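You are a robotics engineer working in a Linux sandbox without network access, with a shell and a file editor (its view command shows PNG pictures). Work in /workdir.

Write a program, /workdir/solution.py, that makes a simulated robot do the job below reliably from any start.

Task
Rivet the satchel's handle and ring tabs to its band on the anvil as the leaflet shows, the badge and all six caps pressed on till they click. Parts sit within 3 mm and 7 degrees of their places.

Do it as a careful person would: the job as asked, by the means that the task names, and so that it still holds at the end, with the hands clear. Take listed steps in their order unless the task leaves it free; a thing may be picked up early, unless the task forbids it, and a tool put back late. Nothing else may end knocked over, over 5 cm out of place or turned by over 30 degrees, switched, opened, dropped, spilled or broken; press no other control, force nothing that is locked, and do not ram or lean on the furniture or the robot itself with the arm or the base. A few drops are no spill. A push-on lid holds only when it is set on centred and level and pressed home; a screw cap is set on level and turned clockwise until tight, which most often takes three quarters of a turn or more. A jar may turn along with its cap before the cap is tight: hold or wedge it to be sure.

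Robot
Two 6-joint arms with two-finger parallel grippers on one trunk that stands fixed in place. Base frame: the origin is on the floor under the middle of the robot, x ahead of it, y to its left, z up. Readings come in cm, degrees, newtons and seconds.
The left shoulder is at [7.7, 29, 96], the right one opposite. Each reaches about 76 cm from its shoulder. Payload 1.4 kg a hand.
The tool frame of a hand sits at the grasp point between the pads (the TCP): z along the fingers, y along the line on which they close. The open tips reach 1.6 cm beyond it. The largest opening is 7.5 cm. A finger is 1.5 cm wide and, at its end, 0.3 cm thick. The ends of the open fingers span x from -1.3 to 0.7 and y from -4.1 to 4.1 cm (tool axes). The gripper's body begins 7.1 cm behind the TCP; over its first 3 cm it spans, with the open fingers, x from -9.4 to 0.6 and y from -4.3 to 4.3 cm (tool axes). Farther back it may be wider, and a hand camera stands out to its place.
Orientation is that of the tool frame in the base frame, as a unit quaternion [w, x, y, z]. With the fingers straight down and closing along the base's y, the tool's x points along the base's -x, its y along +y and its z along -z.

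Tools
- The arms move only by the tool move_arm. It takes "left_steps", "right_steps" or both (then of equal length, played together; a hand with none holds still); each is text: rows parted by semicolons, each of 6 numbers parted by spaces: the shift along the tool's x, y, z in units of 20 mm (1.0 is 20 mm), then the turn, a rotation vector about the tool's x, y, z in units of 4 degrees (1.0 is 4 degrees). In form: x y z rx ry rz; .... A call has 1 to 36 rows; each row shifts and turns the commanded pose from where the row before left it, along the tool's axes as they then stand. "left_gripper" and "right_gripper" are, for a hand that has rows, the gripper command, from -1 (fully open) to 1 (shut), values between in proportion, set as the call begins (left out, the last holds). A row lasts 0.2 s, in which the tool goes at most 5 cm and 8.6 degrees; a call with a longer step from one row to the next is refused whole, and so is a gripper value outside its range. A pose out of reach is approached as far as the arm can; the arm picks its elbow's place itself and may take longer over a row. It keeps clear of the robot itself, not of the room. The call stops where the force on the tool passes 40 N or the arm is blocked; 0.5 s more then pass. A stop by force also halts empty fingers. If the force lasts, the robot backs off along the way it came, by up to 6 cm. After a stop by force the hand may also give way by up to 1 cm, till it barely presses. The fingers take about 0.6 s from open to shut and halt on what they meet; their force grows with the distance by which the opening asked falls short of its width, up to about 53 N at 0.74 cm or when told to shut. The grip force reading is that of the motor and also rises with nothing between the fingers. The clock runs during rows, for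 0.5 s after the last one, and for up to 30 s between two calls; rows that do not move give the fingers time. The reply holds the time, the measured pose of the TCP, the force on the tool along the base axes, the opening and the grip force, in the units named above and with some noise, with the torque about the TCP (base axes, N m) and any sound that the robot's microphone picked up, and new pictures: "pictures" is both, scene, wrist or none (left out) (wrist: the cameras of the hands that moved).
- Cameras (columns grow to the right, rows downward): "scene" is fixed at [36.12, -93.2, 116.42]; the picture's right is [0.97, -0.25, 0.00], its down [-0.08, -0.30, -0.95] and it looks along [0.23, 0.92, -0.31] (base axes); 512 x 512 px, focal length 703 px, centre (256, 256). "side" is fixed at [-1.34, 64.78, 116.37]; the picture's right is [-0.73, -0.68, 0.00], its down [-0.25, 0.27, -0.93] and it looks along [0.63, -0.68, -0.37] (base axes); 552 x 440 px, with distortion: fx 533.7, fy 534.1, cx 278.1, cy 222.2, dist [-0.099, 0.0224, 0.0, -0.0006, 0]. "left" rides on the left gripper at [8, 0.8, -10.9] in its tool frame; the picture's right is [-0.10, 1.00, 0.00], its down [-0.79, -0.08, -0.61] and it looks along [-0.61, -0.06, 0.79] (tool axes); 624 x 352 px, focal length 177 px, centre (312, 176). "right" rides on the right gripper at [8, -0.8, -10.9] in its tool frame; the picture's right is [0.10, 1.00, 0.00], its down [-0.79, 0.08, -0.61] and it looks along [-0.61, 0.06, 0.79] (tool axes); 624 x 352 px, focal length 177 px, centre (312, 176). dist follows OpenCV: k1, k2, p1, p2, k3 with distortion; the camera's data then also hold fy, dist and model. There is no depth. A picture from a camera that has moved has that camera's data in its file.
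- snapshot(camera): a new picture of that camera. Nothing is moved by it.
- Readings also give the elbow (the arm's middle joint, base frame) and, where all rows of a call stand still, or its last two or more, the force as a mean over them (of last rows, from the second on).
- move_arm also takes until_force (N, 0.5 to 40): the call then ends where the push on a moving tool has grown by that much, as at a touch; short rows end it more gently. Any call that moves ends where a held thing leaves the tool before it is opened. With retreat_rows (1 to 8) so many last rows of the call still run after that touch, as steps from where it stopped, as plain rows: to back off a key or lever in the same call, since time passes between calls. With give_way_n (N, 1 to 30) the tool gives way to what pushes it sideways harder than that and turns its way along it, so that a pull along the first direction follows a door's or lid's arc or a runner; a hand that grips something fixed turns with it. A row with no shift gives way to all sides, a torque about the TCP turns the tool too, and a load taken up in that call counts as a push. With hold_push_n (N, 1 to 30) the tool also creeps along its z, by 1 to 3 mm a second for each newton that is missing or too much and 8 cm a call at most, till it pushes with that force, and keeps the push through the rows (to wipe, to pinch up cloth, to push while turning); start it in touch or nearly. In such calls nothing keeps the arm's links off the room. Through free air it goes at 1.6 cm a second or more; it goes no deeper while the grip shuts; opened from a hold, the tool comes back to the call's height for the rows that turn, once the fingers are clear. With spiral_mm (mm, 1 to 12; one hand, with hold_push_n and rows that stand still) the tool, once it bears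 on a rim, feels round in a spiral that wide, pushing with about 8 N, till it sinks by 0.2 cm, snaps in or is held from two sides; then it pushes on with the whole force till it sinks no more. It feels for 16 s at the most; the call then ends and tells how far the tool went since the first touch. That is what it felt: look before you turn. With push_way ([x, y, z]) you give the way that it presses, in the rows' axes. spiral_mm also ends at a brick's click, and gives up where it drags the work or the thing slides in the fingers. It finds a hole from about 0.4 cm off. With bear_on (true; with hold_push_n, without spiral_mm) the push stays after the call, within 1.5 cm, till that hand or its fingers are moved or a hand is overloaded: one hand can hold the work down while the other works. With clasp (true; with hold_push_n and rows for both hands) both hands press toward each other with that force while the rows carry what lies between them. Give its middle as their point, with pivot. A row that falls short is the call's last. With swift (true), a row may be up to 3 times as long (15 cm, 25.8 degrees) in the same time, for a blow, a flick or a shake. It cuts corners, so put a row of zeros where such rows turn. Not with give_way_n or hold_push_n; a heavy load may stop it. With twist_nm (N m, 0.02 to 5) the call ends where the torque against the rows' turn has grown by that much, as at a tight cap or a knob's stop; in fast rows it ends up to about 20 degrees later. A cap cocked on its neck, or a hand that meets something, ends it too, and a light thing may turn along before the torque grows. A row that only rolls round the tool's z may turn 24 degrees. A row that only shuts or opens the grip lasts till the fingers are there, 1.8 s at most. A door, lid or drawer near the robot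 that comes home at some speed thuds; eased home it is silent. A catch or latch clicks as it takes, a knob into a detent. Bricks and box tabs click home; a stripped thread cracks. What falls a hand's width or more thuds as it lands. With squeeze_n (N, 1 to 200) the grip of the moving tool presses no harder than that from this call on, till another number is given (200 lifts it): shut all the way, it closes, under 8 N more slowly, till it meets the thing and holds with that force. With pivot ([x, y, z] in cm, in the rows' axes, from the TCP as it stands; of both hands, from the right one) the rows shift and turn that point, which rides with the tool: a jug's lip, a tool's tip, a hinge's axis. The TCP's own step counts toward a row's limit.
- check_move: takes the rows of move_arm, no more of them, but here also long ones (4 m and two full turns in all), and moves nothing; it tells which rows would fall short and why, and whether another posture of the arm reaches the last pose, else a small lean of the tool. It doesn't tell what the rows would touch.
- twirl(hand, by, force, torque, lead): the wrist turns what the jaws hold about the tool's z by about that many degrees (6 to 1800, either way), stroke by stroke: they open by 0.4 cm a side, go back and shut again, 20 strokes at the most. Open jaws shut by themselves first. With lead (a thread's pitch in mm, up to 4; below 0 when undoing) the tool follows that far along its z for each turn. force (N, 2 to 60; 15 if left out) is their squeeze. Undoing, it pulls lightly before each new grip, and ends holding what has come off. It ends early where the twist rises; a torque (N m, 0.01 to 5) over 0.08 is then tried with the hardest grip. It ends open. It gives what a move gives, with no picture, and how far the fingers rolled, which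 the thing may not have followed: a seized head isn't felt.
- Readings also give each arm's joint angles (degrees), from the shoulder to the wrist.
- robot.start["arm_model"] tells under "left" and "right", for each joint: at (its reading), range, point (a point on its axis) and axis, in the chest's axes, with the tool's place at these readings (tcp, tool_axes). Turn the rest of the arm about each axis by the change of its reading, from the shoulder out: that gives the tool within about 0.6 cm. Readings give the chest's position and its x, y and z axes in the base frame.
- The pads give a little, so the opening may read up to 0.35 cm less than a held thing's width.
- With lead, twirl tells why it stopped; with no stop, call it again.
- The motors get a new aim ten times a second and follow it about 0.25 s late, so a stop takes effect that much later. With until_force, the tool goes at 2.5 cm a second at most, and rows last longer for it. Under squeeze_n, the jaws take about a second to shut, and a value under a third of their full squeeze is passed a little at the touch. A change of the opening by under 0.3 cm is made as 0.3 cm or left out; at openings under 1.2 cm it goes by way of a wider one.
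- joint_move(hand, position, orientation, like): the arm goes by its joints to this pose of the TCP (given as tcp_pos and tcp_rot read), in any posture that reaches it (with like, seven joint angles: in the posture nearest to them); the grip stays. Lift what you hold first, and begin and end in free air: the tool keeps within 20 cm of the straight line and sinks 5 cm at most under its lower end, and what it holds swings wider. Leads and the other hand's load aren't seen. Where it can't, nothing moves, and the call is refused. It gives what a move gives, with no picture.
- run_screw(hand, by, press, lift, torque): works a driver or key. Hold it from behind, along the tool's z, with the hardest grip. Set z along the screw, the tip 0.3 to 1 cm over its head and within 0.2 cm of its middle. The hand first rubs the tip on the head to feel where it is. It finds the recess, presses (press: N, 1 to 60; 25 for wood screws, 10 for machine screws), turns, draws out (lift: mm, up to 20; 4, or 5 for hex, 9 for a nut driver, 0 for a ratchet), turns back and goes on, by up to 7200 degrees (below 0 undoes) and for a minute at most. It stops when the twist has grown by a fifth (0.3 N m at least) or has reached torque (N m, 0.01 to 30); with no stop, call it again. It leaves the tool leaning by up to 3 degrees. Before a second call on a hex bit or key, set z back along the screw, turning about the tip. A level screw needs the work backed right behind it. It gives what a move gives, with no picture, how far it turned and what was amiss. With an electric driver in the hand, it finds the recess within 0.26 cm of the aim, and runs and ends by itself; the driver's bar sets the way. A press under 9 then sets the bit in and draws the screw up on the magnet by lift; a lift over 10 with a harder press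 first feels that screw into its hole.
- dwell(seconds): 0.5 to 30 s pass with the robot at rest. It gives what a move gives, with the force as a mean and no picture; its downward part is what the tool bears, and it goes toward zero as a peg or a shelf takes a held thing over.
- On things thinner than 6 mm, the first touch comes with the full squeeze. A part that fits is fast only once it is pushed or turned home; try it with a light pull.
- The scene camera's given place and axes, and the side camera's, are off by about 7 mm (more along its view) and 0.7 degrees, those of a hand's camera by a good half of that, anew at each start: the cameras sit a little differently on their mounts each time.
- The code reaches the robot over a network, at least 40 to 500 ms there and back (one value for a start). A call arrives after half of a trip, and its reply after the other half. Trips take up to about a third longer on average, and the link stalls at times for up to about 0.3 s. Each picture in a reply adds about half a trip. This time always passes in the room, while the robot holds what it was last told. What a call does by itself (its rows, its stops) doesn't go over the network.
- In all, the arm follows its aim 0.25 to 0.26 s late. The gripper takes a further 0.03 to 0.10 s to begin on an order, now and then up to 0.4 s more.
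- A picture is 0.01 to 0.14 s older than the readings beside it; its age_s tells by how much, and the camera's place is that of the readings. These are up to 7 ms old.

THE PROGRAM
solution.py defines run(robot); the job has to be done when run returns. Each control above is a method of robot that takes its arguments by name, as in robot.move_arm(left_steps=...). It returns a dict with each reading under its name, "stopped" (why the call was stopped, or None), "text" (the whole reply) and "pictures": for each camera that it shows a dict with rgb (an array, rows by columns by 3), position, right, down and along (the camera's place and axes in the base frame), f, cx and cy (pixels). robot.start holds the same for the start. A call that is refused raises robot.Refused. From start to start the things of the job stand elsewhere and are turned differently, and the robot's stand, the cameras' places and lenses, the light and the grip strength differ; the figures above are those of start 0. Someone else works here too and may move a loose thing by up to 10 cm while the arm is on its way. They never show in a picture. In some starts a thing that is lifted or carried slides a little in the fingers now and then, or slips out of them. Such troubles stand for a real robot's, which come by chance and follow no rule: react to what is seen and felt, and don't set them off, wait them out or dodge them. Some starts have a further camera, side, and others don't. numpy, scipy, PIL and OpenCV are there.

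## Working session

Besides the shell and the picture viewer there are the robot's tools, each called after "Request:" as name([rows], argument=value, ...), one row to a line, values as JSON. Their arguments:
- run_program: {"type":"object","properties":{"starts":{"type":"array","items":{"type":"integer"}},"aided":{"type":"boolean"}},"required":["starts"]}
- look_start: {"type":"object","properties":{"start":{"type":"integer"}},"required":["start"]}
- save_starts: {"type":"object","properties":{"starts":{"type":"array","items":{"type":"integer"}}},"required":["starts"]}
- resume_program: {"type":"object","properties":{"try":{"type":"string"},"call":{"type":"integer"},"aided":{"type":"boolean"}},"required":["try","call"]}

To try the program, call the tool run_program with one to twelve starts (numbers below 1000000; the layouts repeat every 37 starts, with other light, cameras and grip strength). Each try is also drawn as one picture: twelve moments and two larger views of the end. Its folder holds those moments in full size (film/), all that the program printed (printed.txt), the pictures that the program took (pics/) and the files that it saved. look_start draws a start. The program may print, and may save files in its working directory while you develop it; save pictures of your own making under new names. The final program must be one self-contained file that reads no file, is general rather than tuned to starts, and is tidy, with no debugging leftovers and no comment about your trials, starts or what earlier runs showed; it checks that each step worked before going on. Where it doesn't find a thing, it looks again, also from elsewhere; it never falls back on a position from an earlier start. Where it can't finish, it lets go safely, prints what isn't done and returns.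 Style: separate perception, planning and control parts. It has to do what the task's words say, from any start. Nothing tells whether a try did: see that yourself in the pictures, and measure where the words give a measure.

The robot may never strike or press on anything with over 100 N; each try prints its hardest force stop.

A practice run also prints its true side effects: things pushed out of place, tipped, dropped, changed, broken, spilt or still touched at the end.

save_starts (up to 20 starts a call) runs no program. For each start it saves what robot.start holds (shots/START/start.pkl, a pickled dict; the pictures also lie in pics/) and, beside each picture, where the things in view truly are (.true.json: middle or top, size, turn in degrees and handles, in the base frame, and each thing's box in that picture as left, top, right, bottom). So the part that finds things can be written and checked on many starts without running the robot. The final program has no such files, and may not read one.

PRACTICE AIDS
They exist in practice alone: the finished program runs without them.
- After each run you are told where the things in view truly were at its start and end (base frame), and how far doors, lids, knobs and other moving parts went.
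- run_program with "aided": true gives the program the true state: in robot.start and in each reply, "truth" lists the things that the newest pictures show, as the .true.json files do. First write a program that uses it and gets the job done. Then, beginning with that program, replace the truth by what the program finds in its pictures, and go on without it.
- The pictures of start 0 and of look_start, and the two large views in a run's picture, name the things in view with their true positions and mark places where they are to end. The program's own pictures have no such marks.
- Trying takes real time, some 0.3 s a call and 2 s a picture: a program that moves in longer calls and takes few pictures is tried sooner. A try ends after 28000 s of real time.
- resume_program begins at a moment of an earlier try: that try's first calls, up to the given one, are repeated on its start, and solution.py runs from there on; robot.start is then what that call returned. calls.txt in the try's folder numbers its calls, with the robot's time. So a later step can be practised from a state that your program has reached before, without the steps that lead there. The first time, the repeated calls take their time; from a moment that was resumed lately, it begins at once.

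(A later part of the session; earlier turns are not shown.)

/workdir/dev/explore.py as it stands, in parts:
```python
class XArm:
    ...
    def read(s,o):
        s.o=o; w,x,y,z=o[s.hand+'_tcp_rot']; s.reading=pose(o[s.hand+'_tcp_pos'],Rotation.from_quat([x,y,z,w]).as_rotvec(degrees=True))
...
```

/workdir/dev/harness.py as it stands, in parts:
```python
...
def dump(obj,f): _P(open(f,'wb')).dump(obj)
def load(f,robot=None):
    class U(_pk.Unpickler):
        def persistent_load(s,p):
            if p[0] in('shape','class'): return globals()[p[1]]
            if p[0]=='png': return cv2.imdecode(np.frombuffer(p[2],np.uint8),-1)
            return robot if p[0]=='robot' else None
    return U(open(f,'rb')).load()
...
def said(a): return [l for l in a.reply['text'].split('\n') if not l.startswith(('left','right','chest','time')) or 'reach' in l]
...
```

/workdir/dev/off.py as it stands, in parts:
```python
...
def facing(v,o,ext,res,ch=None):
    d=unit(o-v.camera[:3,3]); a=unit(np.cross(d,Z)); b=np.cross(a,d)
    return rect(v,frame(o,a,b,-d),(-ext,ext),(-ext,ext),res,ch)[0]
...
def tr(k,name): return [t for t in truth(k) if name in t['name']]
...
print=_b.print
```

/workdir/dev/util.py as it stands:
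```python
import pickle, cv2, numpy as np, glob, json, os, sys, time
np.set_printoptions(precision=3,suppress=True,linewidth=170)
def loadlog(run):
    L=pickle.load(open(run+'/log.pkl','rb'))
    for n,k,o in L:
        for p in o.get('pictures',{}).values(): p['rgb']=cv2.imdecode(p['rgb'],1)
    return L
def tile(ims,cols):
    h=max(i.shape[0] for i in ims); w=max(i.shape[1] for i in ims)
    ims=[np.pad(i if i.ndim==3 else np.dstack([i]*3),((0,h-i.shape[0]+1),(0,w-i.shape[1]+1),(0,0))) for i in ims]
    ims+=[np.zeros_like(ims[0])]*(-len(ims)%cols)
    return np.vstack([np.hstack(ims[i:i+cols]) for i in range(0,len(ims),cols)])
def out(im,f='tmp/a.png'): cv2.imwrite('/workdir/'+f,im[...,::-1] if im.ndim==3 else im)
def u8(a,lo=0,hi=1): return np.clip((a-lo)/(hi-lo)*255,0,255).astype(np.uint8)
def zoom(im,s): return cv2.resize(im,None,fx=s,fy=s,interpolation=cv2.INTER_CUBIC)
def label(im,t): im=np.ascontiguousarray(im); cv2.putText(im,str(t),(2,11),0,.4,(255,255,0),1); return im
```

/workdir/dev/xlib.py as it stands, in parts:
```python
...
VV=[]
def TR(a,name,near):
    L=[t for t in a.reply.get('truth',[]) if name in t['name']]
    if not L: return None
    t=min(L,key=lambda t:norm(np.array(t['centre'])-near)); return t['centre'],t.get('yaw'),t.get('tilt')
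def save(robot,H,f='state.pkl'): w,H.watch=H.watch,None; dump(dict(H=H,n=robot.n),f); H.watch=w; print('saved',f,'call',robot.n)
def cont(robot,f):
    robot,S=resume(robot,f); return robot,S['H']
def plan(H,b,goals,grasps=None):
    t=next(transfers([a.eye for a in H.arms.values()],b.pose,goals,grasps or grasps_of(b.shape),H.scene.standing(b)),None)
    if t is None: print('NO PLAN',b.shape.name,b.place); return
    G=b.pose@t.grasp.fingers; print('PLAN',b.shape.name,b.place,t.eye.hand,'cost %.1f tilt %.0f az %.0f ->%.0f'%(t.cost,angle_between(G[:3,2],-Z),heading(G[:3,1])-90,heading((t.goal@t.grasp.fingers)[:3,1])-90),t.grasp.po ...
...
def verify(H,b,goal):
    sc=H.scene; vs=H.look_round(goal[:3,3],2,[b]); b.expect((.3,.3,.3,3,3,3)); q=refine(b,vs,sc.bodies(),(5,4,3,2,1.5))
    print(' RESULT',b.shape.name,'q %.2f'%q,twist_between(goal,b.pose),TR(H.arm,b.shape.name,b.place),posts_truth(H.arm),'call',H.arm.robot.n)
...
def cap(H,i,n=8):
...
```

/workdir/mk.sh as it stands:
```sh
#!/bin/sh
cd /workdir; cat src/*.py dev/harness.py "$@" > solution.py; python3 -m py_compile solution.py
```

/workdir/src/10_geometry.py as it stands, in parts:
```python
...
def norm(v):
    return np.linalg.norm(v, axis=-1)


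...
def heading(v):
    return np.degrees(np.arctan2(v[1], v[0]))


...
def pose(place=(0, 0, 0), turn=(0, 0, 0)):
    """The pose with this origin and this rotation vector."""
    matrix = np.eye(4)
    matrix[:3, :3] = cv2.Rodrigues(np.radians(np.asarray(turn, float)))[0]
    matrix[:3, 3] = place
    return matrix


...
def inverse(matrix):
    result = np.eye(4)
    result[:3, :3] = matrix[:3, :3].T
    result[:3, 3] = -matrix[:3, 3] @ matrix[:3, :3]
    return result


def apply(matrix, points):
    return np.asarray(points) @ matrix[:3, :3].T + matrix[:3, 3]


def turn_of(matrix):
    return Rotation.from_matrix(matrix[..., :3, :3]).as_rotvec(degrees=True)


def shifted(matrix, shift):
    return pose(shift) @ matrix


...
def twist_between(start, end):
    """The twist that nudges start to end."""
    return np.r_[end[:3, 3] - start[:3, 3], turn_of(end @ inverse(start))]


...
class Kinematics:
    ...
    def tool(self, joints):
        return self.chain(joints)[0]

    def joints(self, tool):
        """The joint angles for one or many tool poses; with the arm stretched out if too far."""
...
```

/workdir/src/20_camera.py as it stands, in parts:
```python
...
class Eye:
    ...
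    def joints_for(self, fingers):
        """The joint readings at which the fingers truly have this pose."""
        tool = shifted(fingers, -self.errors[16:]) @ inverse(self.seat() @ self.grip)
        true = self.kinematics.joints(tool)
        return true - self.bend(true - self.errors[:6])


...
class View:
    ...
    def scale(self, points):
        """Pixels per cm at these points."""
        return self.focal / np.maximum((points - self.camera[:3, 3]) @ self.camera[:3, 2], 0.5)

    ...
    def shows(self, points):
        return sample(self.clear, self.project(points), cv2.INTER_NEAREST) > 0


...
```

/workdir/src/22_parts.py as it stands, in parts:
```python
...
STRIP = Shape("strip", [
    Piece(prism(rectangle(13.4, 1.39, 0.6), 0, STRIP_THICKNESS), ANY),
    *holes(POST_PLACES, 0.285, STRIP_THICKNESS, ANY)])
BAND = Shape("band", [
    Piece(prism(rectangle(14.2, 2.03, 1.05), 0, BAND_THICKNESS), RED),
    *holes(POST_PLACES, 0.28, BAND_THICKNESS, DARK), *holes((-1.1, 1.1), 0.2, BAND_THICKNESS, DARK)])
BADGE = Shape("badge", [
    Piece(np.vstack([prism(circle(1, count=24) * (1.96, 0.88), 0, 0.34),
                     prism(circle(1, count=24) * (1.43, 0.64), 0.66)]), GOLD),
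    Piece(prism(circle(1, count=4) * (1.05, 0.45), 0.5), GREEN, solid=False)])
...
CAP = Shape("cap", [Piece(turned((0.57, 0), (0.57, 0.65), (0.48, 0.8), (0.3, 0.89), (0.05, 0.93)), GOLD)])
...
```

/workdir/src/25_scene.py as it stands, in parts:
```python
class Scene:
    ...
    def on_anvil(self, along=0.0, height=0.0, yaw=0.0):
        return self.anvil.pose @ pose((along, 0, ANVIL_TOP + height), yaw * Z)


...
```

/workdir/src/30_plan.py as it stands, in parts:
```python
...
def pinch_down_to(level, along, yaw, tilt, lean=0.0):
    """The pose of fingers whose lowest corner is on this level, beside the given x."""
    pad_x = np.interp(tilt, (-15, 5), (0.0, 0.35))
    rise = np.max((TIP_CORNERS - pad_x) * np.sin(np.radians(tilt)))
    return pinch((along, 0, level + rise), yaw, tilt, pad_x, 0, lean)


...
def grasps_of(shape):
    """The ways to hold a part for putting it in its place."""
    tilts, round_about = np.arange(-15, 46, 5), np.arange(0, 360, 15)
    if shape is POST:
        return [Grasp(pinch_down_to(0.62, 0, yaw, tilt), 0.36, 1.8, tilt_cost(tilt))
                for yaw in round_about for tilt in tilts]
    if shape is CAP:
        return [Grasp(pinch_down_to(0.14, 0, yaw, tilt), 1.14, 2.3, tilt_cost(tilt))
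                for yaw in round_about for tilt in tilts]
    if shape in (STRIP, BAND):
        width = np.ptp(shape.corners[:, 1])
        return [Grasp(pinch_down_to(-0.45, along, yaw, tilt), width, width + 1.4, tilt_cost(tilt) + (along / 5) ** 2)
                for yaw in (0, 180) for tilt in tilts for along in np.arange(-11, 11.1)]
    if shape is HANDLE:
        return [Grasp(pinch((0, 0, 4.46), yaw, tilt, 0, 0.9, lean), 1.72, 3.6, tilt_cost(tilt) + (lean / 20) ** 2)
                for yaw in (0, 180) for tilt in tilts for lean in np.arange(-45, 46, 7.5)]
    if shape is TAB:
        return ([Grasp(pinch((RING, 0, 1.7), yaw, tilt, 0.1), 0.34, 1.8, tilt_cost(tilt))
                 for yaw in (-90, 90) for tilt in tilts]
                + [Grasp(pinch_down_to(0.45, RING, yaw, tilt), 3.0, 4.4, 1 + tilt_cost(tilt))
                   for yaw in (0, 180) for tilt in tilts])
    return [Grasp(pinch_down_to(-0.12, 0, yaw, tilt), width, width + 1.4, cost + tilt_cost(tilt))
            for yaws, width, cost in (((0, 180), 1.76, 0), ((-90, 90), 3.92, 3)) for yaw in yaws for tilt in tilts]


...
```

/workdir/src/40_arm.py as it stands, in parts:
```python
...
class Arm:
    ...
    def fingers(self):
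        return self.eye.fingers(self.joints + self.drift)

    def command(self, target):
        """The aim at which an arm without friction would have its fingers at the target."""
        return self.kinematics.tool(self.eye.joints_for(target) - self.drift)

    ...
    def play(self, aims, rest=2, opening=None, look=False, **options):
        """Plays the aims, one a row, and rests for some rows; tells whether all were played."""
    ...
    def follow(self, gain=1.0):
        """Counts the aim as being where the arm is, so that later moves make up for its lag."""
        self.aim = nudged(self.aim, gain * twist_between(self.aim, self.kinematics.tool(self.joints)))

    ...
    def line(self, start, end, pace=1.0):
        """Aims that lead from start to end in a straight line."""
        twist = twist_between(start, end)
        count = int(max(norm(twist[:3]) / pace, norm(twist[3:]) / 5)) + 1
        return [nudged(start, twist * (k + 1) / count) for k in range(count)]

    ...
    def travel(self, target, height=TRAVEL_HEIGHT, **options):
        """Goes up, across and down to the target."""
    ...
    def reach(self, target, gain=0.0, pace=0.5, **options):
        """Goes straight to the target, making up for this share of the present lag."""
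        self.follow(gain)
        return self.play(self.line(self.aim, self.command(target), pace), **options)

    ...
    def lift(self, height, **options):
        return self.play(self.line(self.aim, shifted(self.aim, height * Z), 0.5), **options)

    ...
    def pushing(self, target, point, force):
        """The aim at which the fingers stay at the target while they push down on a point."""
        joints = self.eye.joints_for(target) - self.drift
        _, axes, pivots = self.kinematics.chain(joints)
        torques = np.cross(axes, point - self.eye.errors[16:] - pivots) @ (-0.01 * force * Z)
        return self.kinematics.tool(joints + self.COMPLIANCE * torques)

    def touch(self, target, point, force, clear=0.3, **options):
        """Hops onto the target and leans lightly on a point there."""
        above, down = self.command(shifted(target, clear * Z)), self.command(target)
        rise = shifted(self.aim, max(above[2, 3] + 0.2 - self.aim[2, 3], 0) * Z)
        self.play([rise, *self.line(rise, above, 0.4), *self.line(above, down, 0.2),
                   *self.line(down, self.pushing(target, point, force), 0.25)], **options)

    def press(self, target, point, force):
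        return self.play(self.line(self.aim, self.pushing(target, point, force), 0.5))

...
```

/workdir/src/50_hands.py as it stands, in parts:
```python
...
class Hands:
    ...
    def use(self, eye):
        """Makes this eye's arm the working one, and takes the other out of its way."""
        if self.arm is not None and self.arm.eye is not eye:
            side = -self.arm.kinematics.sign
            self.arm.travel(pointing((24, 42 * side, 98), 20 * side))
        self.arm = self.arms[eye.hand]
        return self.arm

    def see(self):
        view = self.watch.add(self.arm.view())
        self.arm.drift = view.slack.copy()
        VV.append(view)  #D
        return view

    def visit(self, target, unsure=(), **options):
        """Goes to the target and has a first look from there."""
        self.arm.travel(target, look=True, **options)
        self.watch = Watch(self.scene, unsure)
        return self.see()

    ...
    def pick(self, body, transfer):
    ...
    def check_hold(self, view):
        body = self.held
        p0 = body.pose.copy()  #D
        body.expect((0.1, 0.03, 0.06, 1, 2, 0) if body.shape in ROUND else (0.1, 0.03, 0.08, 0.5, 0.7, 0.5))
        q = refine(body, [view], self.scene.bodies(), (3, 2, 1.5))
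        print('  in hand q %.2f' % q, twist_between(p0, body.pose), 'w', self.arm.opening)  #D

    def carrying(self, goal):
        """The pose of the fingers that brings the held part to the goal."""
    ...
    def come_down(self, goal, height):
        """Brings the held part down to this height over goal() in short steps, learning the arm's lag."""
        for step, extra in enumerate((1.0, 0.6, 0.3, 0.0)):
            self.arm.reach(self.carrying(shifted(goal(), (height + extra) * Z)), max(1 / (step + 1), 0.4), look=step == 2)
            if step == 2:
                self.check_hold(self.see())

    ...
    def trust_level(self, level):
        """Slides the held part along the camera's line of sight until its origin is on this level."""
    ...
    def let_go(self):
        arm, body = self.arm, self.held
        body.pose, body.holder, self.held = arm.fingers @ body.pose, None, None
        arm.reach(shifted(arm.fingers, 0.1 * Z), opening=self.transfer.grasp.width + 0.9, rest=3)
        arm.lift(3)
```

```bash
cd /workdir && cat runs/027_start4/dev.txt | cut -c1-200
```

```text
([52.4, -6.6, 74.1], -89.0, 0)
([47.4, -6.1, 76.8], -90.0, 0)
 RESULT band q 0.94 [-0.05  0.14 -0.11  0.06 -0.21  0.14] ([47.4, -6.1, 76.8], -90.0, 0) [([47.4, 6.1, 77.2], 0), ([47.4, -13.5, 77.2], 0), ([47.4, -15.6, 77.2], 0), ([47.5, 1.5, 77.2], 0), ([39.8, 4.
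PLAN ring tab [35.49  8.68 73.98] left cost 0.1 tilt 15 az -104 ->0 [ 1.58 -0.1   1.73]
 at grasp q 0.92 0.92 [-0.1   0.04 -0.01  0.   -0.   -0.09] err [-0.12  0.05 -0.1   0.01  0.41  0.12]
 shut w 0.33 vs plan [-0.05  0.01  0.03 -0.2   0.05  0.18] []
  in hand q 0.97 [-0.07 -0.04 -0.06 -0.06  0.08 -0.12] w 0.33
  in hand q 0.90 [0.02 0.03 0.02 0.25 0.1  0.1 ] w 0.33
  in hand q 0.88 [-0.    0.   -0.01  0.25  0.08  0.14] w 0.33
   touch [ 0.06  0.05 -0.31  0.06  0.05 -0.31] [0.16 0.08 0.35] []
 before release [-0.03  0.21  0.23 -0.3  -0.15  0.08] [-0.13 -0.47 -0.13] ([47.4, 6.8, 78.9], 90.0, 1) [([47.4, 6.2, 77.2], 1), ([47.4, -13.5, 77.2], 0), ([47.4, -15.6, 77.2], 0), ([47.5, 1.5, 77.2], 
 RESULT ring tab q 0.86 [-0.05  0.18 -0.13 -0.63 -0.32  0.57] ([47.4, 6.6, 78.4], 90.0, 0) [([47.4, 6.1, 77.2], 0), ([47.5, 1.5, 77.2], 0), ([39.8, 4.3, 74.4], 105)] call 343
PLAN ring tab [ 30.28 -32.32  74.01] right cost 2.0 tilt 10 az 86 ->-90 [1.67 0.   0.54]
 at grasp q 0.93 0.97 [ 0.07  0.07  0.01  0.   -0.   -0.17] err [-0.03  0.04 -0.06 -0.12  0.01  0.25]
 shut w 2.91 vs plan [-0.05 -0.   -0.14 -0.04 -0.32 -0.12] []
  in hand q 0.94 [-0.01  0.   -0.02 -0.14  0.64  0.02] w 2.91
  in hand q 0.93 [-0.01 -0.   -0.01 -0.06 -0.64 -0.1 ] w 2.91
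  in hand q 0.92 [ 0.01  0.   -0.03 -0.05 -0.25 -0.05] w 2.91
   touch [ 0.14 -0.04 -0.13  0.14 -0.04 -0.13] [-0.65  0.09  0.47] []
   touch [ 0.03  0.02 -0.14  0.03  0.02 -0.14] [ 0.04 -0.2   1.07] []
   touch [ 0.05  0.04 -0.03  0.05  0.04 -0.03] [-0.13  0.13  0.18] []
   touch [ 0.04 -0.01 -0.13  0.04 -0.01 -0.13] [-0.27 -0.07  0.08] []
   touch [-0.15 -0.02 -0.36 -0.15 -0.02 -0.36] [ 0.72  0.19 -0.28] []
 before release [-0.25 -0.19  0.22  0.07  0.17 -0.05] [-1.47  0.57  0.58] ([47.4, -18.8, 78.9], -90.0, 1) [([47.4, 6.1, 77.2], 0), ([47.4, -13.5, 77.2], 0), ([47.4, -15.6, 77.2], 0), ([47.5, 1.5, 77.2
 RESULT ring tab q 0.84 [-0.08 -0.12 -0.16  0.26 -0.84 -0.36] ([47.4, -18.7, 78.4], -90.0, 0) [([47.4, 6.1, 77.2], 0), ([47.4, -13.5, 77.2], 0), ([47.4, -15.6, 77.2], 0), ([47.5, 1.5, 77.2], 0), ([47.
PLAN badge [ 39.91 -10.97  75.37] right cost 5.4 tilt 15 az -263 ->-270 [0.34 0.   0.06]
 at grasp q 1.00 0.97 [-0.09  0.21 -0.01 -0.   -0.    0.23] err [ 0.01  0.08  0.07 -0.11  0.2   0.14]
 shut w 1.68 vs plan [ 0.02  0.    0.05 -0.13 -0.03  0.03] []
  in hand q 0.97 [-0.08  0.01  0.03  0.04  0.57  0.03] w 1.68
  in hand q 0.91 [ 0.07  0.   -0.02 -0.07 -0.55 -0.13] w 1.68
  in hand q 1.00 [-0.01  0.01 -0.03  0.07 -0.46  0.15] w 1.68
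   touch [ 0.04  0.02 -0.14  0.04  0.02 -0.14] [-0.02 -0.01  2.32] []
   touch [-0.01 -0.17 -0.14 -0.   -0.17 -0.15] [-1.31 -0.81  1.65] []
   touch [ 0.12 -0.06 -0.12  0.13 -0.06 -0.13] [-0.67 -0.52  1.74] []
   touch [ 0.06 -0.09 -0.16  0.06 -0.09 -0.17] [0.73 0.22 2.74] []
   touch [ 0.18 -0.02 -0.15  0.18 -0.02 -0.16] [-1.16 -0.47  1.38] []
   touch [ 0.19  0.03 -0.16  0.19  0.03 -0.16] [-0.66 -0.69  1.83] []
   touch [ 0.    0.02 -0.14  0.    0.02 -0.14] [-0.07 -0.02  1.71] []
   press 4 [ 0.01 -0.01  0.13] [-0.16  0.02 -0.16] [0.12 0.29 4.2 ] []
   press 7 [-0.01 -0.03  0.09] [-0.16  0.18 -0.14] [0.19 0.23 7.09] []
   press 10 [-0.09  0.04  0.06] [-0.16 -0.   -0.  ] [-0.95 -0.72  8.66] []
   press 14 [-0.06 -0.09 -0.01] [-0.16  0.02 -0.16] [-0.4  -0.15 13.25] []
   press 18 [-0.1  -0.09 -0.06] [-0.25  0.42 -0.11] [-0.52 -0.4  15.82] []
   press 22 [-0.15 -0.11 -0.19] [-0.32  0.34 -0.12] [-0.53  0.52 18.96] []
   press 26 [-0.23 -0.18 -0.32] [-0.41  0.58 -0.09] [ 0.34  0.09 22.97] []
   press 30 [-0.35 -0.25 -0.45] [-0.57  0.89 -0.05] [ 0.4   0.26 25.51] []
   press 34 [-0.55 -0.39 -0.94] [-0.74  1.55 -0.12] [ 0.14  0.34 28.56] []
   relaxed [0.06 0.04 0.07] [ 0.32 -0.29  0.27] ([47.6, -6.3, 77.4], -90.0, 1)
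  in hand q 0.97 [-0.06  0.   -0.09  0.04 -0.82  0.13] w 1.68
 RESULT badge q 0.73 [ 0.32 -0.11  0.21  0.91 -9.01 -0.77] ([47.6, -6.3, 77.4], -90.0, 0) [([47.4, 6.1, 77.2], 0), ([47.4, 1.5, 77.2], 0), ([39.8, 4.3, 74.4], 105)] call 404
PLAN handle [ 59.93 -12.76  73.97] right cost 1.4 tilt 27 az 83 ->84 [ 0.22 -0.34  3.66]
 at grasp q 0.99 0.97 [ 0.12 -0.18  0.04 -0.   -0.    0.44] err [ 0.03 -0.03 -0.08 -0.16 -0.04  0.08]
 shut w 1.59 vs plan [-0.31  0.   -0.16  0.01 -0.15  0.03] []
  in hand q 0.45 [ 0.1   0.04 -0.07  1.59  0.25  0.09] w 1.59
  in hand q 0.47 [ 0.1   0.02  0.08  0.08 -0.4   0.63] w 1.59
  in hand q 0.45 [-0.02  0.02  0.14 -0.04 -1.28  0.67] w 1.59
   touch [ 0.41  0.35 -0.18  0.3   0.35 -0.  ] [-0.3   0.06  1.14] []
   touch [ 0.46  0.29 -0.21  0.41  0.29 -0.01] [-0.03 -0.02  0.8 ] []
   touch [ 0.21  0.22 -0.25  0.16  0.22 -0.02] [0.64 0.35 1.35] []
   touch [ 0.19  0.06 -0.23  0.14  0.06 -0.04] [-0.11  0.1   0.87] []
   touch [ 0.14  0.15 -0.2   0.06  0.15 -0.06] [0.12 0.13 1.03] []
   touch [ 0.1   0.09 -0.22  0.05  0.09 -0.05] [ 0.14 -0.04  1.12] []
   touch [-0.09 -0.27 -0.42 -0.16 -0.27 -0.45] [-0.02  0.31  0.69] []
 before release [-0.27 -0.11  0.42 -0.21 -0.26  0.92] [-1.42 -0.71  1.46] ([47.3, -5.8, 80.4], 88.0, 2) [([47.6, 6.1, 77.2], 0), ([47.6, 1.6, 77.2], 1), ([39.8, 4.3, 74.4], 105)]
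 RESULT handle q 0.55 [-0.56  0.06  0.52 -1.25  3.26  1.22] ([47.3, -5.8, 80.2], 88.0, 3) [([47.6, 6.1, 77.2], 0), ([47.6, 1.5, 77.2], 0), ([47.4, -18.2, 77.2], 0), ([39.8, 4.3, 74.4], 105)] call 430
saved handle.pkl call 430
PLAN cap [ 52.82 -23.02  73.98] right cost 1.8 tilt 10 az -90 ->-270 [-0.   -0.34  0.26]
 at grasp q 1.00 1.00 [ 0.09 -0.07 -0.01 -0.    0.   -0.  ] err [ 0.07 -0.02 -0.09  0.05 -0.1   0.03]
 shut w 1.11 vs plan [ 0.16 -0.   -0.13 -0.05 -0.07 -0.09] []
  in hand q 1.00 [ 0.01  0.    0.02  0.02 -0.07 -0.  ] w 1.11
  in hand q 0.94 [-0.   -0.01 -0.01  0.03  0.17  0.  ] w 1.11
  in hand q 0.82 [-0.05  0.   -0.01  0.07  0.1   0.  ] w 1.11
   touch [-0.1   0.03  0.01] [ 0.   -0.13  3.08] []
  in hand q 0.91 [ 0.05  0.    0.01  0.05 -0.2  -0.  ] w 1.11
   ray shift [-0.    0.01 -0.01]
   touch [-0.08  0.06 -0.33] [ 0.35 -0.15  1.23] []
   touch [-0.09  0.03 -0.34] [0.96 0.29 1.44] []
   touch [-0.1   0.07 -0.32] [-0.05 -0.24  0.37] []
   touch [-0.1   0.01 -0.34] [-0.34  0.1   0.94] []
   touch [ 0.01  0.04 -0.34] [-0.83 -0.45  0.88] []
   press 4 [-0.01  0.06  0.15] [-0.01  0.01 -0.08] [-0.8  -0.04  3.56] []
   press 7 [-0.01  0.05  0.1 ] [ 0.07  0.26 -0.22] [ 0.44 -0.02  7.18] []
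   press 10 [-0.    0.04  0.07] [-0.    0.34 -0.13] [-0.22  0.07  9.79] []
   press 14 [-0.01 -0.    0.03] [ 0.23  0.42 -0.12] [ 0.23 -0.06 12.67] []
   press 18 [-0.05  0.03 -0.04] [ 0.07  0.42 -0.12] [ 0.13  0.21 16.39] []
   press 22 [-0.06 -0.01 -0.09] [ 0.15  0.34 -0.21] [-0.51 -0.2  19.15] []
   press 26 [-0.15  0.06 -0.38] [ 0.23  0.58 -0.1 ] [ 0.21  0.24 22.15] []
   press 30 [-0.37  0.   -0.51] [ 0.15  0.98 -0.07] [ 0.37 -0.22 25.09] []
   press 34 [-0.5   0.02 -0.86] [-0.02  1.45  0.14] [ 0.24 -0.23 27.58] []
   relaxed [-0.12  0.05 -0.01] [-0.28 -0.36  0.33] ([47.4, -18.2, 78.1], 110.0, 1)
  in hand q 0.93 [-0.17  0.   -0.04  0.04  0.44  0.  ] w 1.11
 RESULT cap q 0.87 [-0.04 -0.07  0.12  0.22 -2.39 -0.27] ([47.4, -18.2, 78.1], 110.0, 0) [([47.6, 6.1, 77.2], 0), ([47.6, 1.5, 77.2], 0), ([39.8, 4.3, 74.4], 105)] call 465
NO PLAN cap [ 54.71 -14.1   73.95]
saved state.pkl call 465
```

```bash
cd /workdir && cat > tmp/v.py <<'E'
exec(open('/workdir/dev/off.py').read())
V=load('runs/027_start4/views.pkl'); H=load('runs/027_start4/state.pkl')['H']; sc=H.scene
for n in ('badge','cap','post','tab','band','strip','handle'): print(tr(4,n)[0])
b=[b for b in sc.placed if b.shape is BADGE][0]; c=[b for b in sc.placed if b.shape is CAP][0]
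ims=[label(facing(v,c.place+.3*Z,2.5,.0167),i) for i,v in enumerate(V) if i>=len(V)-6]
idx=[i for i,v in enumerate(V) if v.shows(b.place) and v.scale(b.place)>12]; print(idx,len(V))
ims+=[label(facing(V[i],b.place,3.5,.0234),i) for i in idx[-6:]]
out(tile(ims,4)); print(H.arm.reply['text'])
E
python3 tmp/v.py
```

```text
Traceback (most recent call last):
  File "/workdir/tmp/v.py", line 3, in <module>
    for n in ('badge','cap','post','tab','band','strip','handle'): print(tr(4,n)[0])
                                                                         ~~~~~~~^^^
IndexError: list index out of range
```

View /workdir/tmp/a.png

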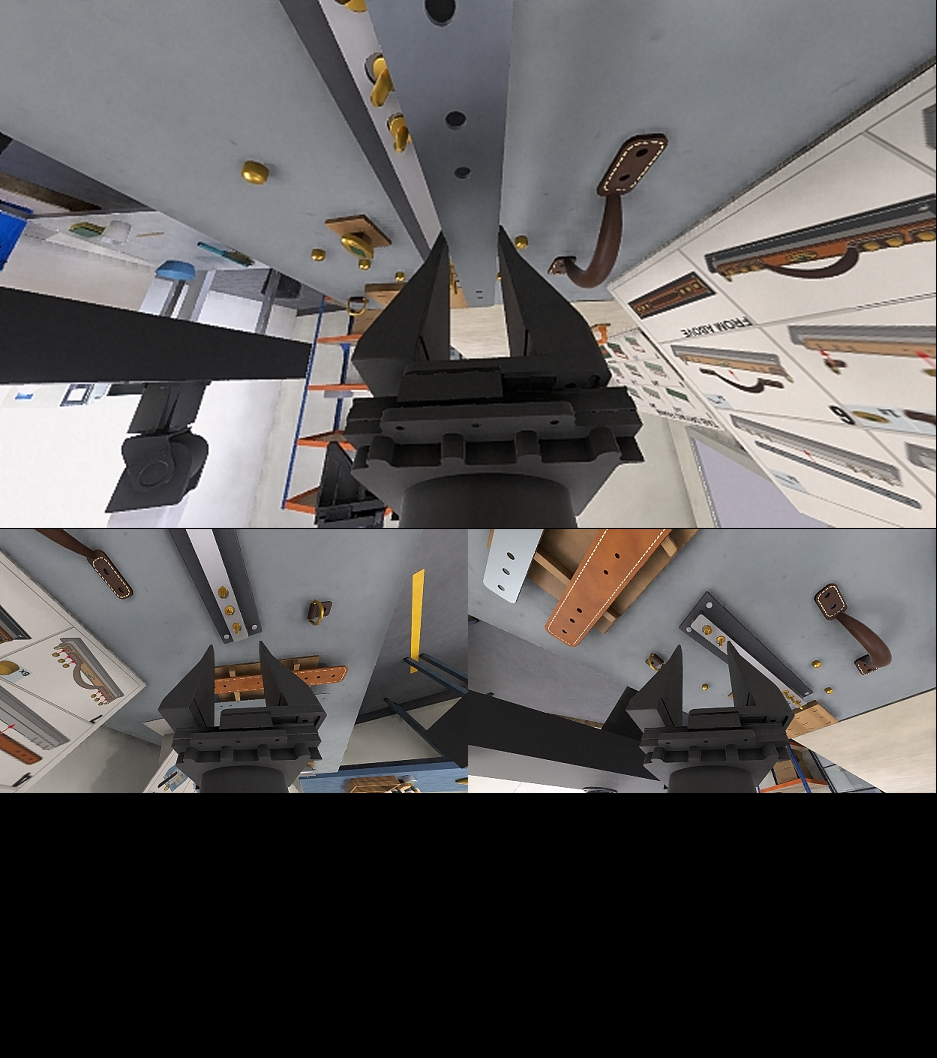

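```bash
cd /workdir && sed -i "s/^for n in .*/print([t for k in range(37) for t in tr(k,'badge')][:2], tr(4,'cap')[0])/" tmp/v.py && python3 tmp/v.py
```

```text
[{'name': 'oval badge', 'centre': [38.5, -4.0, 75.6], 'size': [4.0, 1.8, 0.9], 'yaw': -69.0, 'tilt': 0, 'foot_top_z': [75.1, 76.0], 'box': [219, 151, 236, 162]}, {'name': 'badge rest', 'centre': [38.5, -4.0, 74.7], 'size': [4.8, 3.6, 1.4], 'yaw': -69.0, 'tilt': 0, 'foot_top_z': [74.0, 75.4], 'box': [216, 141, 245, 164]}] {'name': 'rivet cap', 'centre': [40.2, -21.5, 74.5], 'size': [1.2, 1.2, 1.0], 'yaw': -1.0, 'tilt': 0, 'foot_top_z': [74.0, 75.0], 'box': [159, 145, 168, 152]}
[0, 1, 14, 18, 20, 21, 22, 23, 29, 30, 38] 40
time_s: 1230.3
left_tcp_pos: [24.45, 41.87, 98.09]
left_tcp_rot: [-0.012, -0.156, 0.988, -0.005]
left_ft_force: [0.5, -0.3, -0.3]
left_mean force: [-0.09, -0.16, 0.21]
left_ft_torque: [-0.03, 0.01, 0.01]
left_grip_width: 5.01
left_grasp_force: 0.0
left_joint angles: [-30.3, -0.8, 0.0, 105.5, 76.8, 89.9, -12.4]
left_elbow: [7.4, 30.81, 122.39]
right_tcp_pos: [47.74, -16.49, 80.95]
right_tcp_rot: [-0.237, 0.671, -0.657, -0.249]
right_ft_force: [1.0, 0.4, -0.9]
right_mean force: [0.66, 0.14, 0.66]
right_ft_torque: [-0.04, -0.01, -0.03]
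right_grip_width: 5.01
right_grasp_force: 0.1
right_joint angles: [8.3, 41.6, 0.0, 90.2, 42.9, 50.1, -80.9]
right_elbow: [25.31, -27.18, 115.71]
right joints allow a turn about the tool's z of: [210.0, -30.0]
chest position: [-0.0, 0.0, 96.0]
chest axes: [[1.0, 0.0, 0.0], [0.0, 1.0, 0.0], [0.0, 0.0, 1.0]]
```

View /workdir/tmp/a.png

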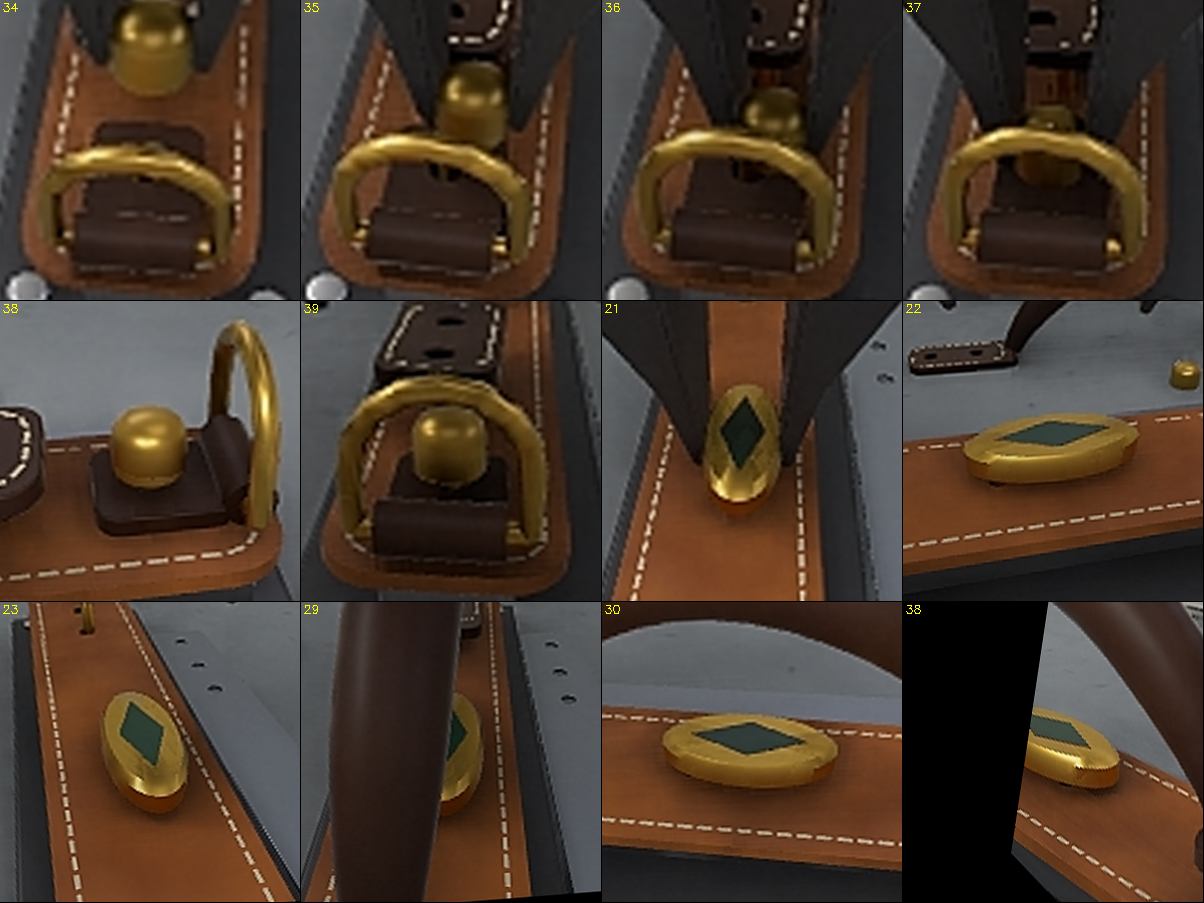

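```bash
cd /workdir && cat > dev/x4.py <<'E'
def press_test(H,b,goal,name,forces=(10,18,26,32,37,41,45,49)):
    a=H.arm; T=a.fingers; p=apply(T,b.place); c0=a.clicks
    for f in forces:
        ok=a.play(a.line(a.aim,a.pushing(T,p,f),.5),look=True); print('   press',f,(a.fingers@b.pose)[:3,3]-goal[:3,3],turn_of(a.fingers@inverse(T)),a.force,said(a),TR(a,name,goal[:3,3]))
        if a.clicks>c0 or not ok: break
    if ok: a.press(T,p,0)
    a.play([],rest=1,look=True); print('   relaxed',(a.fingers@b.pose)[:3,3]-goal[:3,3],a.force,TR(a,name,goal[:3,3])); H.check_hold(H.see())
def run(robot):
    robot,H=cont(robot,'026_start4/state.pkl'); sc=H.scene; H.held=None
    st=[b for b in sc.placed if b.shape is STRIP][0]; sc.placed.remove(st)
    try:
        band=[b for b in sc.placed if b.shape is BAND][0]; band.pose[2,3]-=.15; verify(H,band,band.pose.copy())
        b=[b for b in sc.loose if b.shape is BADGE][0]
        t=plan(H,b,[sc.on_anvil(0,.45,y) for y in (0,180)]); H.pick(b,t); H.check_hold(H.visit(H.carrying(shifted(t.goal,3*Z))))
        flip=pose((0,0,.3),(180*(band.pose[:3,0]@t.goal[:3,0]<0))*Z); goal=lambda:band.pose@flip
        H.come_down(lambda:shifted(goal(),.3*Z+.4*X),.4); H.touch(shifted(goal(),.3*Z+.4*X),look=True); H.check_hold(H.see()); H.trust_level(goal()[2,3]+.3)
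        print(goal()[:3,3],(H.arm.fingers@b.pose)[:3,3],TR(H.arm,'badge',goal()[:3,3]),TR(H.arm,'band',goal()[:3,3]))
        for k in range(14):
            e=H.touch(shifted(goal(),.3*Z),np.outer([-1.1,1.1],X),.1,look=k%3==0)
            if k%3==0: print((H.arm.fingers@b.pose)[:3,3],TR(H.arm,'badge',goal()[:3,3]))
            if e[:,2].max()<-.08 or k>6 and norm(e[:,:2]).max()<.06: break
        press_test(H,b,goal(),'badge'); H.let_go(); sc.loose.remove(b); sc.placed.append(b); verify(H,b,goal())
        cap(H,5,5)
    finally: dump(VV,'views.pkl'); save(robot,H)
E
./mk.sh dev/xlib.py dev/x4.py
```

```text
(no output)
```

Request:
resume_program(try="026_start4", call=318, aided=true)

```text
start 4: the program crashed; ended at 870 s after 2 calls; force stops 0; side effects: none; picture: runs/028_start4/film.png
truly, at the start (base frame, cm): stiffening strip middle [47.9, 24.6, 76.1], turned -12.0 degrees; leather band middle [46.5, 18.0, 76.2], turned -12.0 degrees; rivet post middle [32.1, -9.2, 74.8], turned 42.0 degrees; rivet post middle [53.7, -29.2, 74.8], turned 164.0 degrees; rivet post middle [58.3, -28.6, 74.8], turned 136.0 degrees; rivet post middle [43.7, -26.7, 76.0], turned 90.0 degrees; rivet post middle [28.6, -22.9, 74.8], turned -14.0 degrees; rivet post middle [50.6, -26.6, 74.8], turned 11.0 degrees; leather handle middle [60.0, -12.8, 76.7], turned 90.0 degrees; ring tab middle [30.5, -31.5, 75.5], turned 86.0 degrees; ring tab middle [36.1, 8.5, 75.5], turned -14.0 degrees; rivet cap middle [40.2, -21.5, 74.5], turned -1.0 degrees; rivet cap middle [54.4, -13.8, 74.5], turned -117.0 degrees; rivet cap middle [34.0, -14.3, 74.5], turned 100.0 degrees; rivet cap middle [52.9, -23.0, 74.5], turned -72.0 degrees; rivet cap middle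 [37.5, -17.2, 74.5], turned 142.0 degrees
truly, at the end (base frame, cm): stiffening strip middle [52.4, -6.6, 74.1], turned -89.0 degrees; leather band middle [47.4, -6.1, 76.8], turned -90.0 degrees; rivet post middle [47.4, 6.1, 77.2], turned -21.0 degrees; rivet post middle [47.5, 1.5, 77.2], turned -146.0 degrees; rivet post middle [39.8, 4.3, 74.4], turned -116.0 degrees; leather handle middle [60.0, -12.8, 76.7], turned 90.0 degrees; ring tab middle [30.5, -31.5, 75.5], turned 86.0 degrees; ring tab middle [36.1, 8.5, 75.5], turned -14.0 degrees; rivet cap middle [40.2, -21.5, 74.5], turned -1.0 degrees; rivet cap middle [55.8, -13.9, 74.5], turned -111.0 degrees; rivet cap middle [34.0, -14.3, 74.5], turned 100.0 degrees; rivet cap middle [52.9, -23.0, 74.5], turned -72.0 degrees; rivet cap middle [37.5, -17.2, 74.5], turned 142.0 degrees; rivet cap middle [37.0, -2.7, 74.5], turned 33.0 degrees; oval badge middle [39.9, -10.8, 75.6], turned -82.0 degrees; badge rest middle [39.9, -10.8, 74.7], turned -82.0 degrees
Traceback (most recent call last):
  File "solution.py", line 1536, in run
    t=plan(H,b,[sc.on_anvil(0,.45,y) for y in (0,180)]); H.pick(b,t); H.check_hold(H.visit(H.carrying(shifted(t.goal,3*Z))))
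                                                         ~~~~~~^^^^^
  File "solution.py", line 1314, in pick
    arm, grasp = self.use(transfer.eye), transfer.grasp
                          ^^^^^^^^^^^^
AttributeError: 'NoneType' object has no attribute 'eye'
```

```bash
cd /workdir && cat runs/028_start4/dev.txt | cut -c1-220
```

```text
 RESULT band q 0.94 [-0.07  0.14  0.03  0.01 -0.17  0.16] ([47.4, -6.1, 76.8], -90.0, 0) [([47.4, 6.1, 77.2], 0), ([47.5, 1.5, 77.2], 0), ([39.8, 4.3, 74.4], 105)] call 320
NO PLAN badge [ 39.8  -10.73  75.38]
saved state.pkl call 320
```

```bash
cd /workdir && sed -i 's/t=plan(H,b,\[sc.on_anvil(0,.45,y) for y in (0,180)\]); H.pick/t=plan(H,b,[sc.on_anvil(0,.7,y) for y in (0,180)]); H.pick/' dev/x4.py && sed -i 's/pinch_down_to(-0.12, 0, yaw, tilt), width/pinch_down_to(0.02, 0, yaw, tilt), width/' src/30_plan.py && ./mk.sh dev/xlib.py dev/x4.py
```

```text
(no output)
```

Request:
resume_program(try="026_start4", call=318, aided=true)

```text
start 4: the program ran to its end; ended at 1040 s after 67 calls; force stops 0; side effects: none; picture: runs/029_start4/film.png
truly, at the start (base frame, cm): stiffening strip middle [47.9, 24.6, 76.1], turned -12.0 degrees; leather band middle [46.5, 18.0, 76.2], turned -12.0 degrees; rivet post middle [32.1, -9.2, 74.8], turned 42.0 degrees; rivet post middle [53.7, -29.2, 74.8], turned 164.0 degrees; rivet post middle [58.3, -28.6, 74.8], turned 136.0 degrees; rivet post middle [43.7, -26.7, 76.0], turned 90.0 degrees; rivet post middle [28.6, -22.9, 74.8], turned -14.0 degrees; rivet post middle [50.6, -26.6, 74.8], turned 11.0 degrees; leather handle middle [60.0, -12.8, 76.7], turned 90.0 degrees; ring tab middle [30.5, -31.5, 75.5], turned 86.0 degrees; ring tab middle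 [36.1, 8.5, 75.5], turned -14.0 degrees; rivet cap middle [40.2, -21.5, 74.5], turned -1.0 degrees; rivet cap middle [54.4, -13.8, 74.5], turned -117.0 degrees; rivet cap middle [34.0, -14.3, 74.5], turned 100.0 degrees; rivet cap middle [52.9, -23.0, 74.5], turned -72.0 degrees; rivet cap middle [37.5, -17.2, 74.5], turned 142.0 degrees
truly, at the end (base frame, cm): stiffening strip middle [52.4, -6.6, 74.1], turned -89.0 degrees; leather band middle [47.4, -6.0, 76.8], turned -90.0 degrees; rivet post middle [47.4, 6.0, 77.2], turned -19.0 degrees; rivet post middle [47.4, 1.5, 77.2], turned -146.0 degrees; rivet post middle [39.8, 4.3, 74.4], turned -116.0 degrees; leather handle middle [60.0, -12.8, 76.7], turned 90.0 degrees; ring tab middle [30.5, -31.5, 75.5], turned 86.0 degrees; ring tab middle [36.1, 8.5, 75.5], turned -14.0 degrees; rivet cap middle [40.2, -21.5, 74.5], turned -1.0 degrees; rivet cap middle [55.8, -13.9, 74.5], turned -111.0 degrees; rivet cap middle [34.0, -14.3, 74.5], turned 100.0 degrees; rivet cap middle [52.9, -23.0, 74.5], turned -72.0 degrees; rivet cap middle [37.5, -17.2, 74.5], turned 142.0 degrees; rivet cap middle [47.4, 6.0, 78.0], turned 99.0 degrees; oval badge middle [47.3, -6.3, 77.4], turned -93.0 degrees; badge rest middle [39.8, -10.8, 74.7], turned -83.0 degrees
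```

```bash
cd /workdir && cat runs/029_start4/dev.txt | cut -c1-220
```

```text
 RESULT band q 0.93 [-0.06  0.15  0.04  0.05 -0.19  0.19] ([47.4, -6.1, 76.8], -90.0, 0) [([47.4, 6.1, 77.2], 0), ([47.5, 1.5, 77.2], 0), ([39.8, 4.3, 74.4], 105)] call 320
PLAN badge [ 39.8  -10.73  75.38] right cost 0.9 tilt 15 az -264 ->-270 [0.34 0.   0.2 ]
 at grasp q 1.00 0.97 [ 0.02 -0.   -0.01 -0.   -0.    1.25] err [ 0.05 -0.05 -0.04 -0.2   0.07  0.13]
 shut w 1.68 vs plan [-0.17 -0.   -0.11  0.39  0.08  0.1 ] []
  in hand q 0.93 [-0.1   0.01  0.01 -0.03  0.6  -0.1 ] w 1.68
  in hand q 0.86 [ 0.09 -0.01 -0.04 -0.13 -0.76 -0.24] w 1.68
  in hand q 1.00 [-0.01  0.03 -0.05  0.09 -0.34  0.21] w 1.68
   touch [ 0.09 -0.13 -0.07] [0.85 0.25 3.28] []
  in hand q 0.93 [ 0.03 -0.   -0.02 -0.01 -0.38 -0.02] w 1.68
   ray shift [ 0.   -0.03  0.03]
[47.39 -6.14 76.96] [47.86 -6.24 77.26] ([48.0, -6.3, 77.4], -90.0, 0) ([47.4, -6.1, 76.8], -90.0, 0)
   touch [ 0.14 -0.03 -0.03  0.13 -0.03 -0.02] [-0.16 -0.66  2.38] []
[47.52 -6.18 77.24] ([47.8, -6.4, 77.4], -90.0, 0)
   touch [-0.04 -0.1  -0.01 -0.04 -0.1  -0.01] [1.12 0.47 3.18] []
   touch [ 0.05 -0.07 -0.    0.06 -0.07 -0.01] [0.39 0.08 2.02] []
   touch [ 0.1   0.   -0.03  0.1   0.   -0.03] [-1.85 -1.34  2.  ] []
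[47.49 -6.14 77.23] ([47.7, -6.3, 77.4], -90.0, 0)
   touch [ 0.05 -0.04 -0.01  0.05 -0.04 -0.01] [-0.12  0.21  2.61] []
   touch [ 0.02  0.02 -0.03  0.02  0.02 -0.03] [-0.81  0.13  1.91] []
   touch [-0.03  0.02 -0.02 -0.03  0.02 -0.02] [0.06 0.12 1.94] []
[47.35 -6.13 77.24] ([47.6, -6.3, 77.4], -90.0, 0)
   touch [ 0.01  0.06 -0.02  0.01  0.06 -0.02] [0.11 0.02 1.75] []
   touch [-0.06 -0.06 -0.04 -0.06 -0.06 -0.04] [1.14 0.7  3.35] []
   touch [ 0.06  0.   -0.05  0.07  0.   -0.06] [-0.29 -0.25  2.76] []
[47.45 -6.14 77.21] ([47.6, -6.3, 77.4], -90.0, 0)
   touch [-0.01  0.01 -0.02 -0.01  0.01 -0.02] [-0.87 -0.65  1.58] []
   press 10 [-0.05 -0.02  0.16] [ 0.01 -0.14 -0.18] [ 0.52  0.53 10.34] [] ([47.6, -6.3, 77.4], -90.0, 1)
   press 18 [-0.12 -0.07  0.07] [-0.    0.18 -0.14] [ 0.58  0.39 17.47] [] ([47.6, -6.3, 77.4], -90.0, 0)
   press 26 [-0.3  -0.1  -0.13] [-0.17  0.66 -0.07] [-0.14  0.06 23.34] [] ([47.6, -6.3, 77.4], -90.0, 0)
   press 32 [-0.48 -0.25 -0.52] [-0.5   1.15 -0.17] [ 0.47  0.62 28.42] [] ([47.6, -6.3, 77.4], -90.0, 1)
   press 37 [-0.07  0.08  0.3 ] [ 0.01  0.02 -0.16] [-0.75 -0.44 31.23] ['stops so far: 1', 'stopped in row 6 (right hand): the arm was blocked (hand on something outside); the commanded pose is now the measured one'] ([
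   relaxed [-0.06  0.07  0.29] [-0.38 -0.3   0.57] ([47.6, -6.3, 77.4], -90.0, 1)
  in hand q 1.00 [-0.01 -0.01 -0.04 -0.02 -0.32  0.02] w 1.68
 RESULT badge q 0.75 [-0.23 -0.17  0.36  1.48 16.27 -3.41] ([47.3, -6.4, 77.4], -93.0, 0) [([47.4, 6.1, 77.2], 0), ([47.4, 1.5, 77.2], 0), ([39.8, 4.3, 74.4], 105)] call 354
PLAN cap [36.87 -2.73 73.99] left cost 0.3 tilt 15 az -135 ->-60 [-0.24 -0.24  0.32]
 at grasp q 1.00 1.00 [-0.03  0.1  -0.   -0.    0.    0.  ] err [ 0.01  0.05  0.    0.11  0.05 -0.01]
 shut w 1.11 vs plan [-0.06  0.   -0.01 -0.16 -0.05  0.04] ['stops so far: 1']
  in hand q 1.00 [-0.   -0.    0.01 -0.04  0.14  0.  ] w 1.11
  in hand q 1.00 [ 0.03 -0.    0.   -0.02 -0.03 -0.  ] w 1.11
  in hand q 1.00 [-0.    0.   -0.01  0.05 -0.06  0.  ] w 1.11
   touch [-0.02  0.07 -0.11] [ 0.14 -0.12  2.04] ['stops so far: 1']
  in hand q 0.67 [ 0.02  0.   -0.01  0.07 -0.19 -0.  ] w 1.11
   ray shift [-0.04  0.07  0.08]
   touch [0.1  0.04 0.01] [ 0.73 -0.01  4.1 ] ['stops so far: 1']
   touch [-0.1   0.13  0.02] [-0.56  0.83  3.59] ['stops so far: 1']
   touch [ 0.07  0.04 -0.36] [ 0.73 -0.37  2.75] ['stops so far: 1']
   touch [ 0.01  0.02 -0.34] [-0.81  0.24  1.4 ] ['stops so far: 1']
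   touch [ 0.09  0.04 -0.34] [ 1.5  -0.78  2.54] ['stops so far: 1']
   press 10 [0.02 0.03 0.07] [ 0.12  0.17 -0.17] [ 0.81 -0.35 10.22] ['stops so far: 1'] ([47.5, 6.1, 78.0], 107.0, 0)
   press 18 [-0.01  0.05 -0.11] [ 0.17  0.29 -0.02] [-0.37  0.   16.9 ] ['stops so far: 1'] ([47.6, 6.0, 78.0], 105.0, 1)
   press 26 [-0.13  0.09 -0.79] [0.41 0.69 0.  ] [-0.27 -0.11 21.02] ['stops so far: 1'] ([47.5, 6.0, 78.0], 98.0, 0)
   press 32 [-0.38  0.19 -0.98] [ 0.7   1.18 -0.03] [ 0.62 -0.01 26.16] ['stops so far: 1'] ([47.5, 6.0, 78.0], 98.0, 0)
   press 37 [-0.65  0.34 -1.52] [ 0.89  1.73 -0.03] [ 1.11 -0.88 28.92] ['heard: snap', 'stops so far: 1'] ([47.5, 6.0, 78.0], 98.0, 0)
   press 41 [ 0.08 -0.08 -0.49] [-0.12 -0.2   0.02] [0.1 0.9 3.6] ['stops so far: 2', 'stopped in row 4 (left hand): the arm was blocked (hand on something outside); the commanded pose is now the measured one'] ([47.6, 6
   relaxed [ 0.09 -0.09 -0.49] [-0.35  0.68  2.71] ([47.6, 6.0, 78.0], 98.0, 0)
  in hand q 0.55 [-0.11 -0.01 -0.02 -0.03  0.35 -0.  ] w 1.14
 RESULT cap q 0.95 [ 0.07 -0.04  0.06 -0.12 -1.74  0.5 ] ([47.4, 6.0, 78.0], 99.0, 0) [([47.4, 6.0, 77.2], 0), ([47.4, 1.5, 77.2], 0), ([39.8, 4.3, 74.4], 105)] call 385
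saved state.pkl call 385
```

```bash
cd /workdir
cat > dev/x4.py <<'E'
def run(robot):
    robot,H=cont(robot,'026_start4/state.pkl'); sc=H.scene; H.held=None
    def sh(n): print(n,'pos',a.fingers[:3,3]-T[:3,3],'lag',twist_between(a.kinematics.tool(a.joints),a.aim),'jlag',a.kinematics.joints(a.aim)-a.joints,'F',a.force,'t',a.reply['time_s'],[s[:110] for s in said(a) if 'so far' not in s])
    for hand,u,tilt in (('right',-4,15),('left',4,0),('right',4,35)):
        a=H.use(H.arms[hand].eye); p=sc.on_anvil(u,.3)[:3,3]; T=pinch_down_to(0,0,heading(p-a.kinematics.base),tilt); T=shifted(T,p)
        a.travel(shifted(T,2*Z),opening=0,squeeze_n=200); a.reach(shifted(T,.5*Z),1); a.reach(T,.5); print(hand,a.joints); sh('touch')
        for f in (20,30,33,36,38,40,42,44,46,48,50):
            aim=a.pushing(T,p,f); ok=a.play(a.line(a.aim,aim,.5),rest=2); sh('press %d'%f)
            if not ok: print('wanted',twist_between(a.command(T),aim),a.kinematics.joints(aim)-a.eye.joints_for(T)); break
        if ok: a.press(T,p,0)
        a.reach(shifted(T,.5*Z),0); a.reach(T,1); a.press(T,p,25); sh('pre')
        for k in range(3):
            a.play([],rest=20,hold_push_n=30); sh('hold')
        a.lift(3); sh('lift'); a.lift(3); sh('lift'); a.lift(3); sh('lift');  a.lift(3); sh('lift'); a.follow()
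E
./mk.sh dev/xlib.py dev/x4.py
```

```text
(no output)
```

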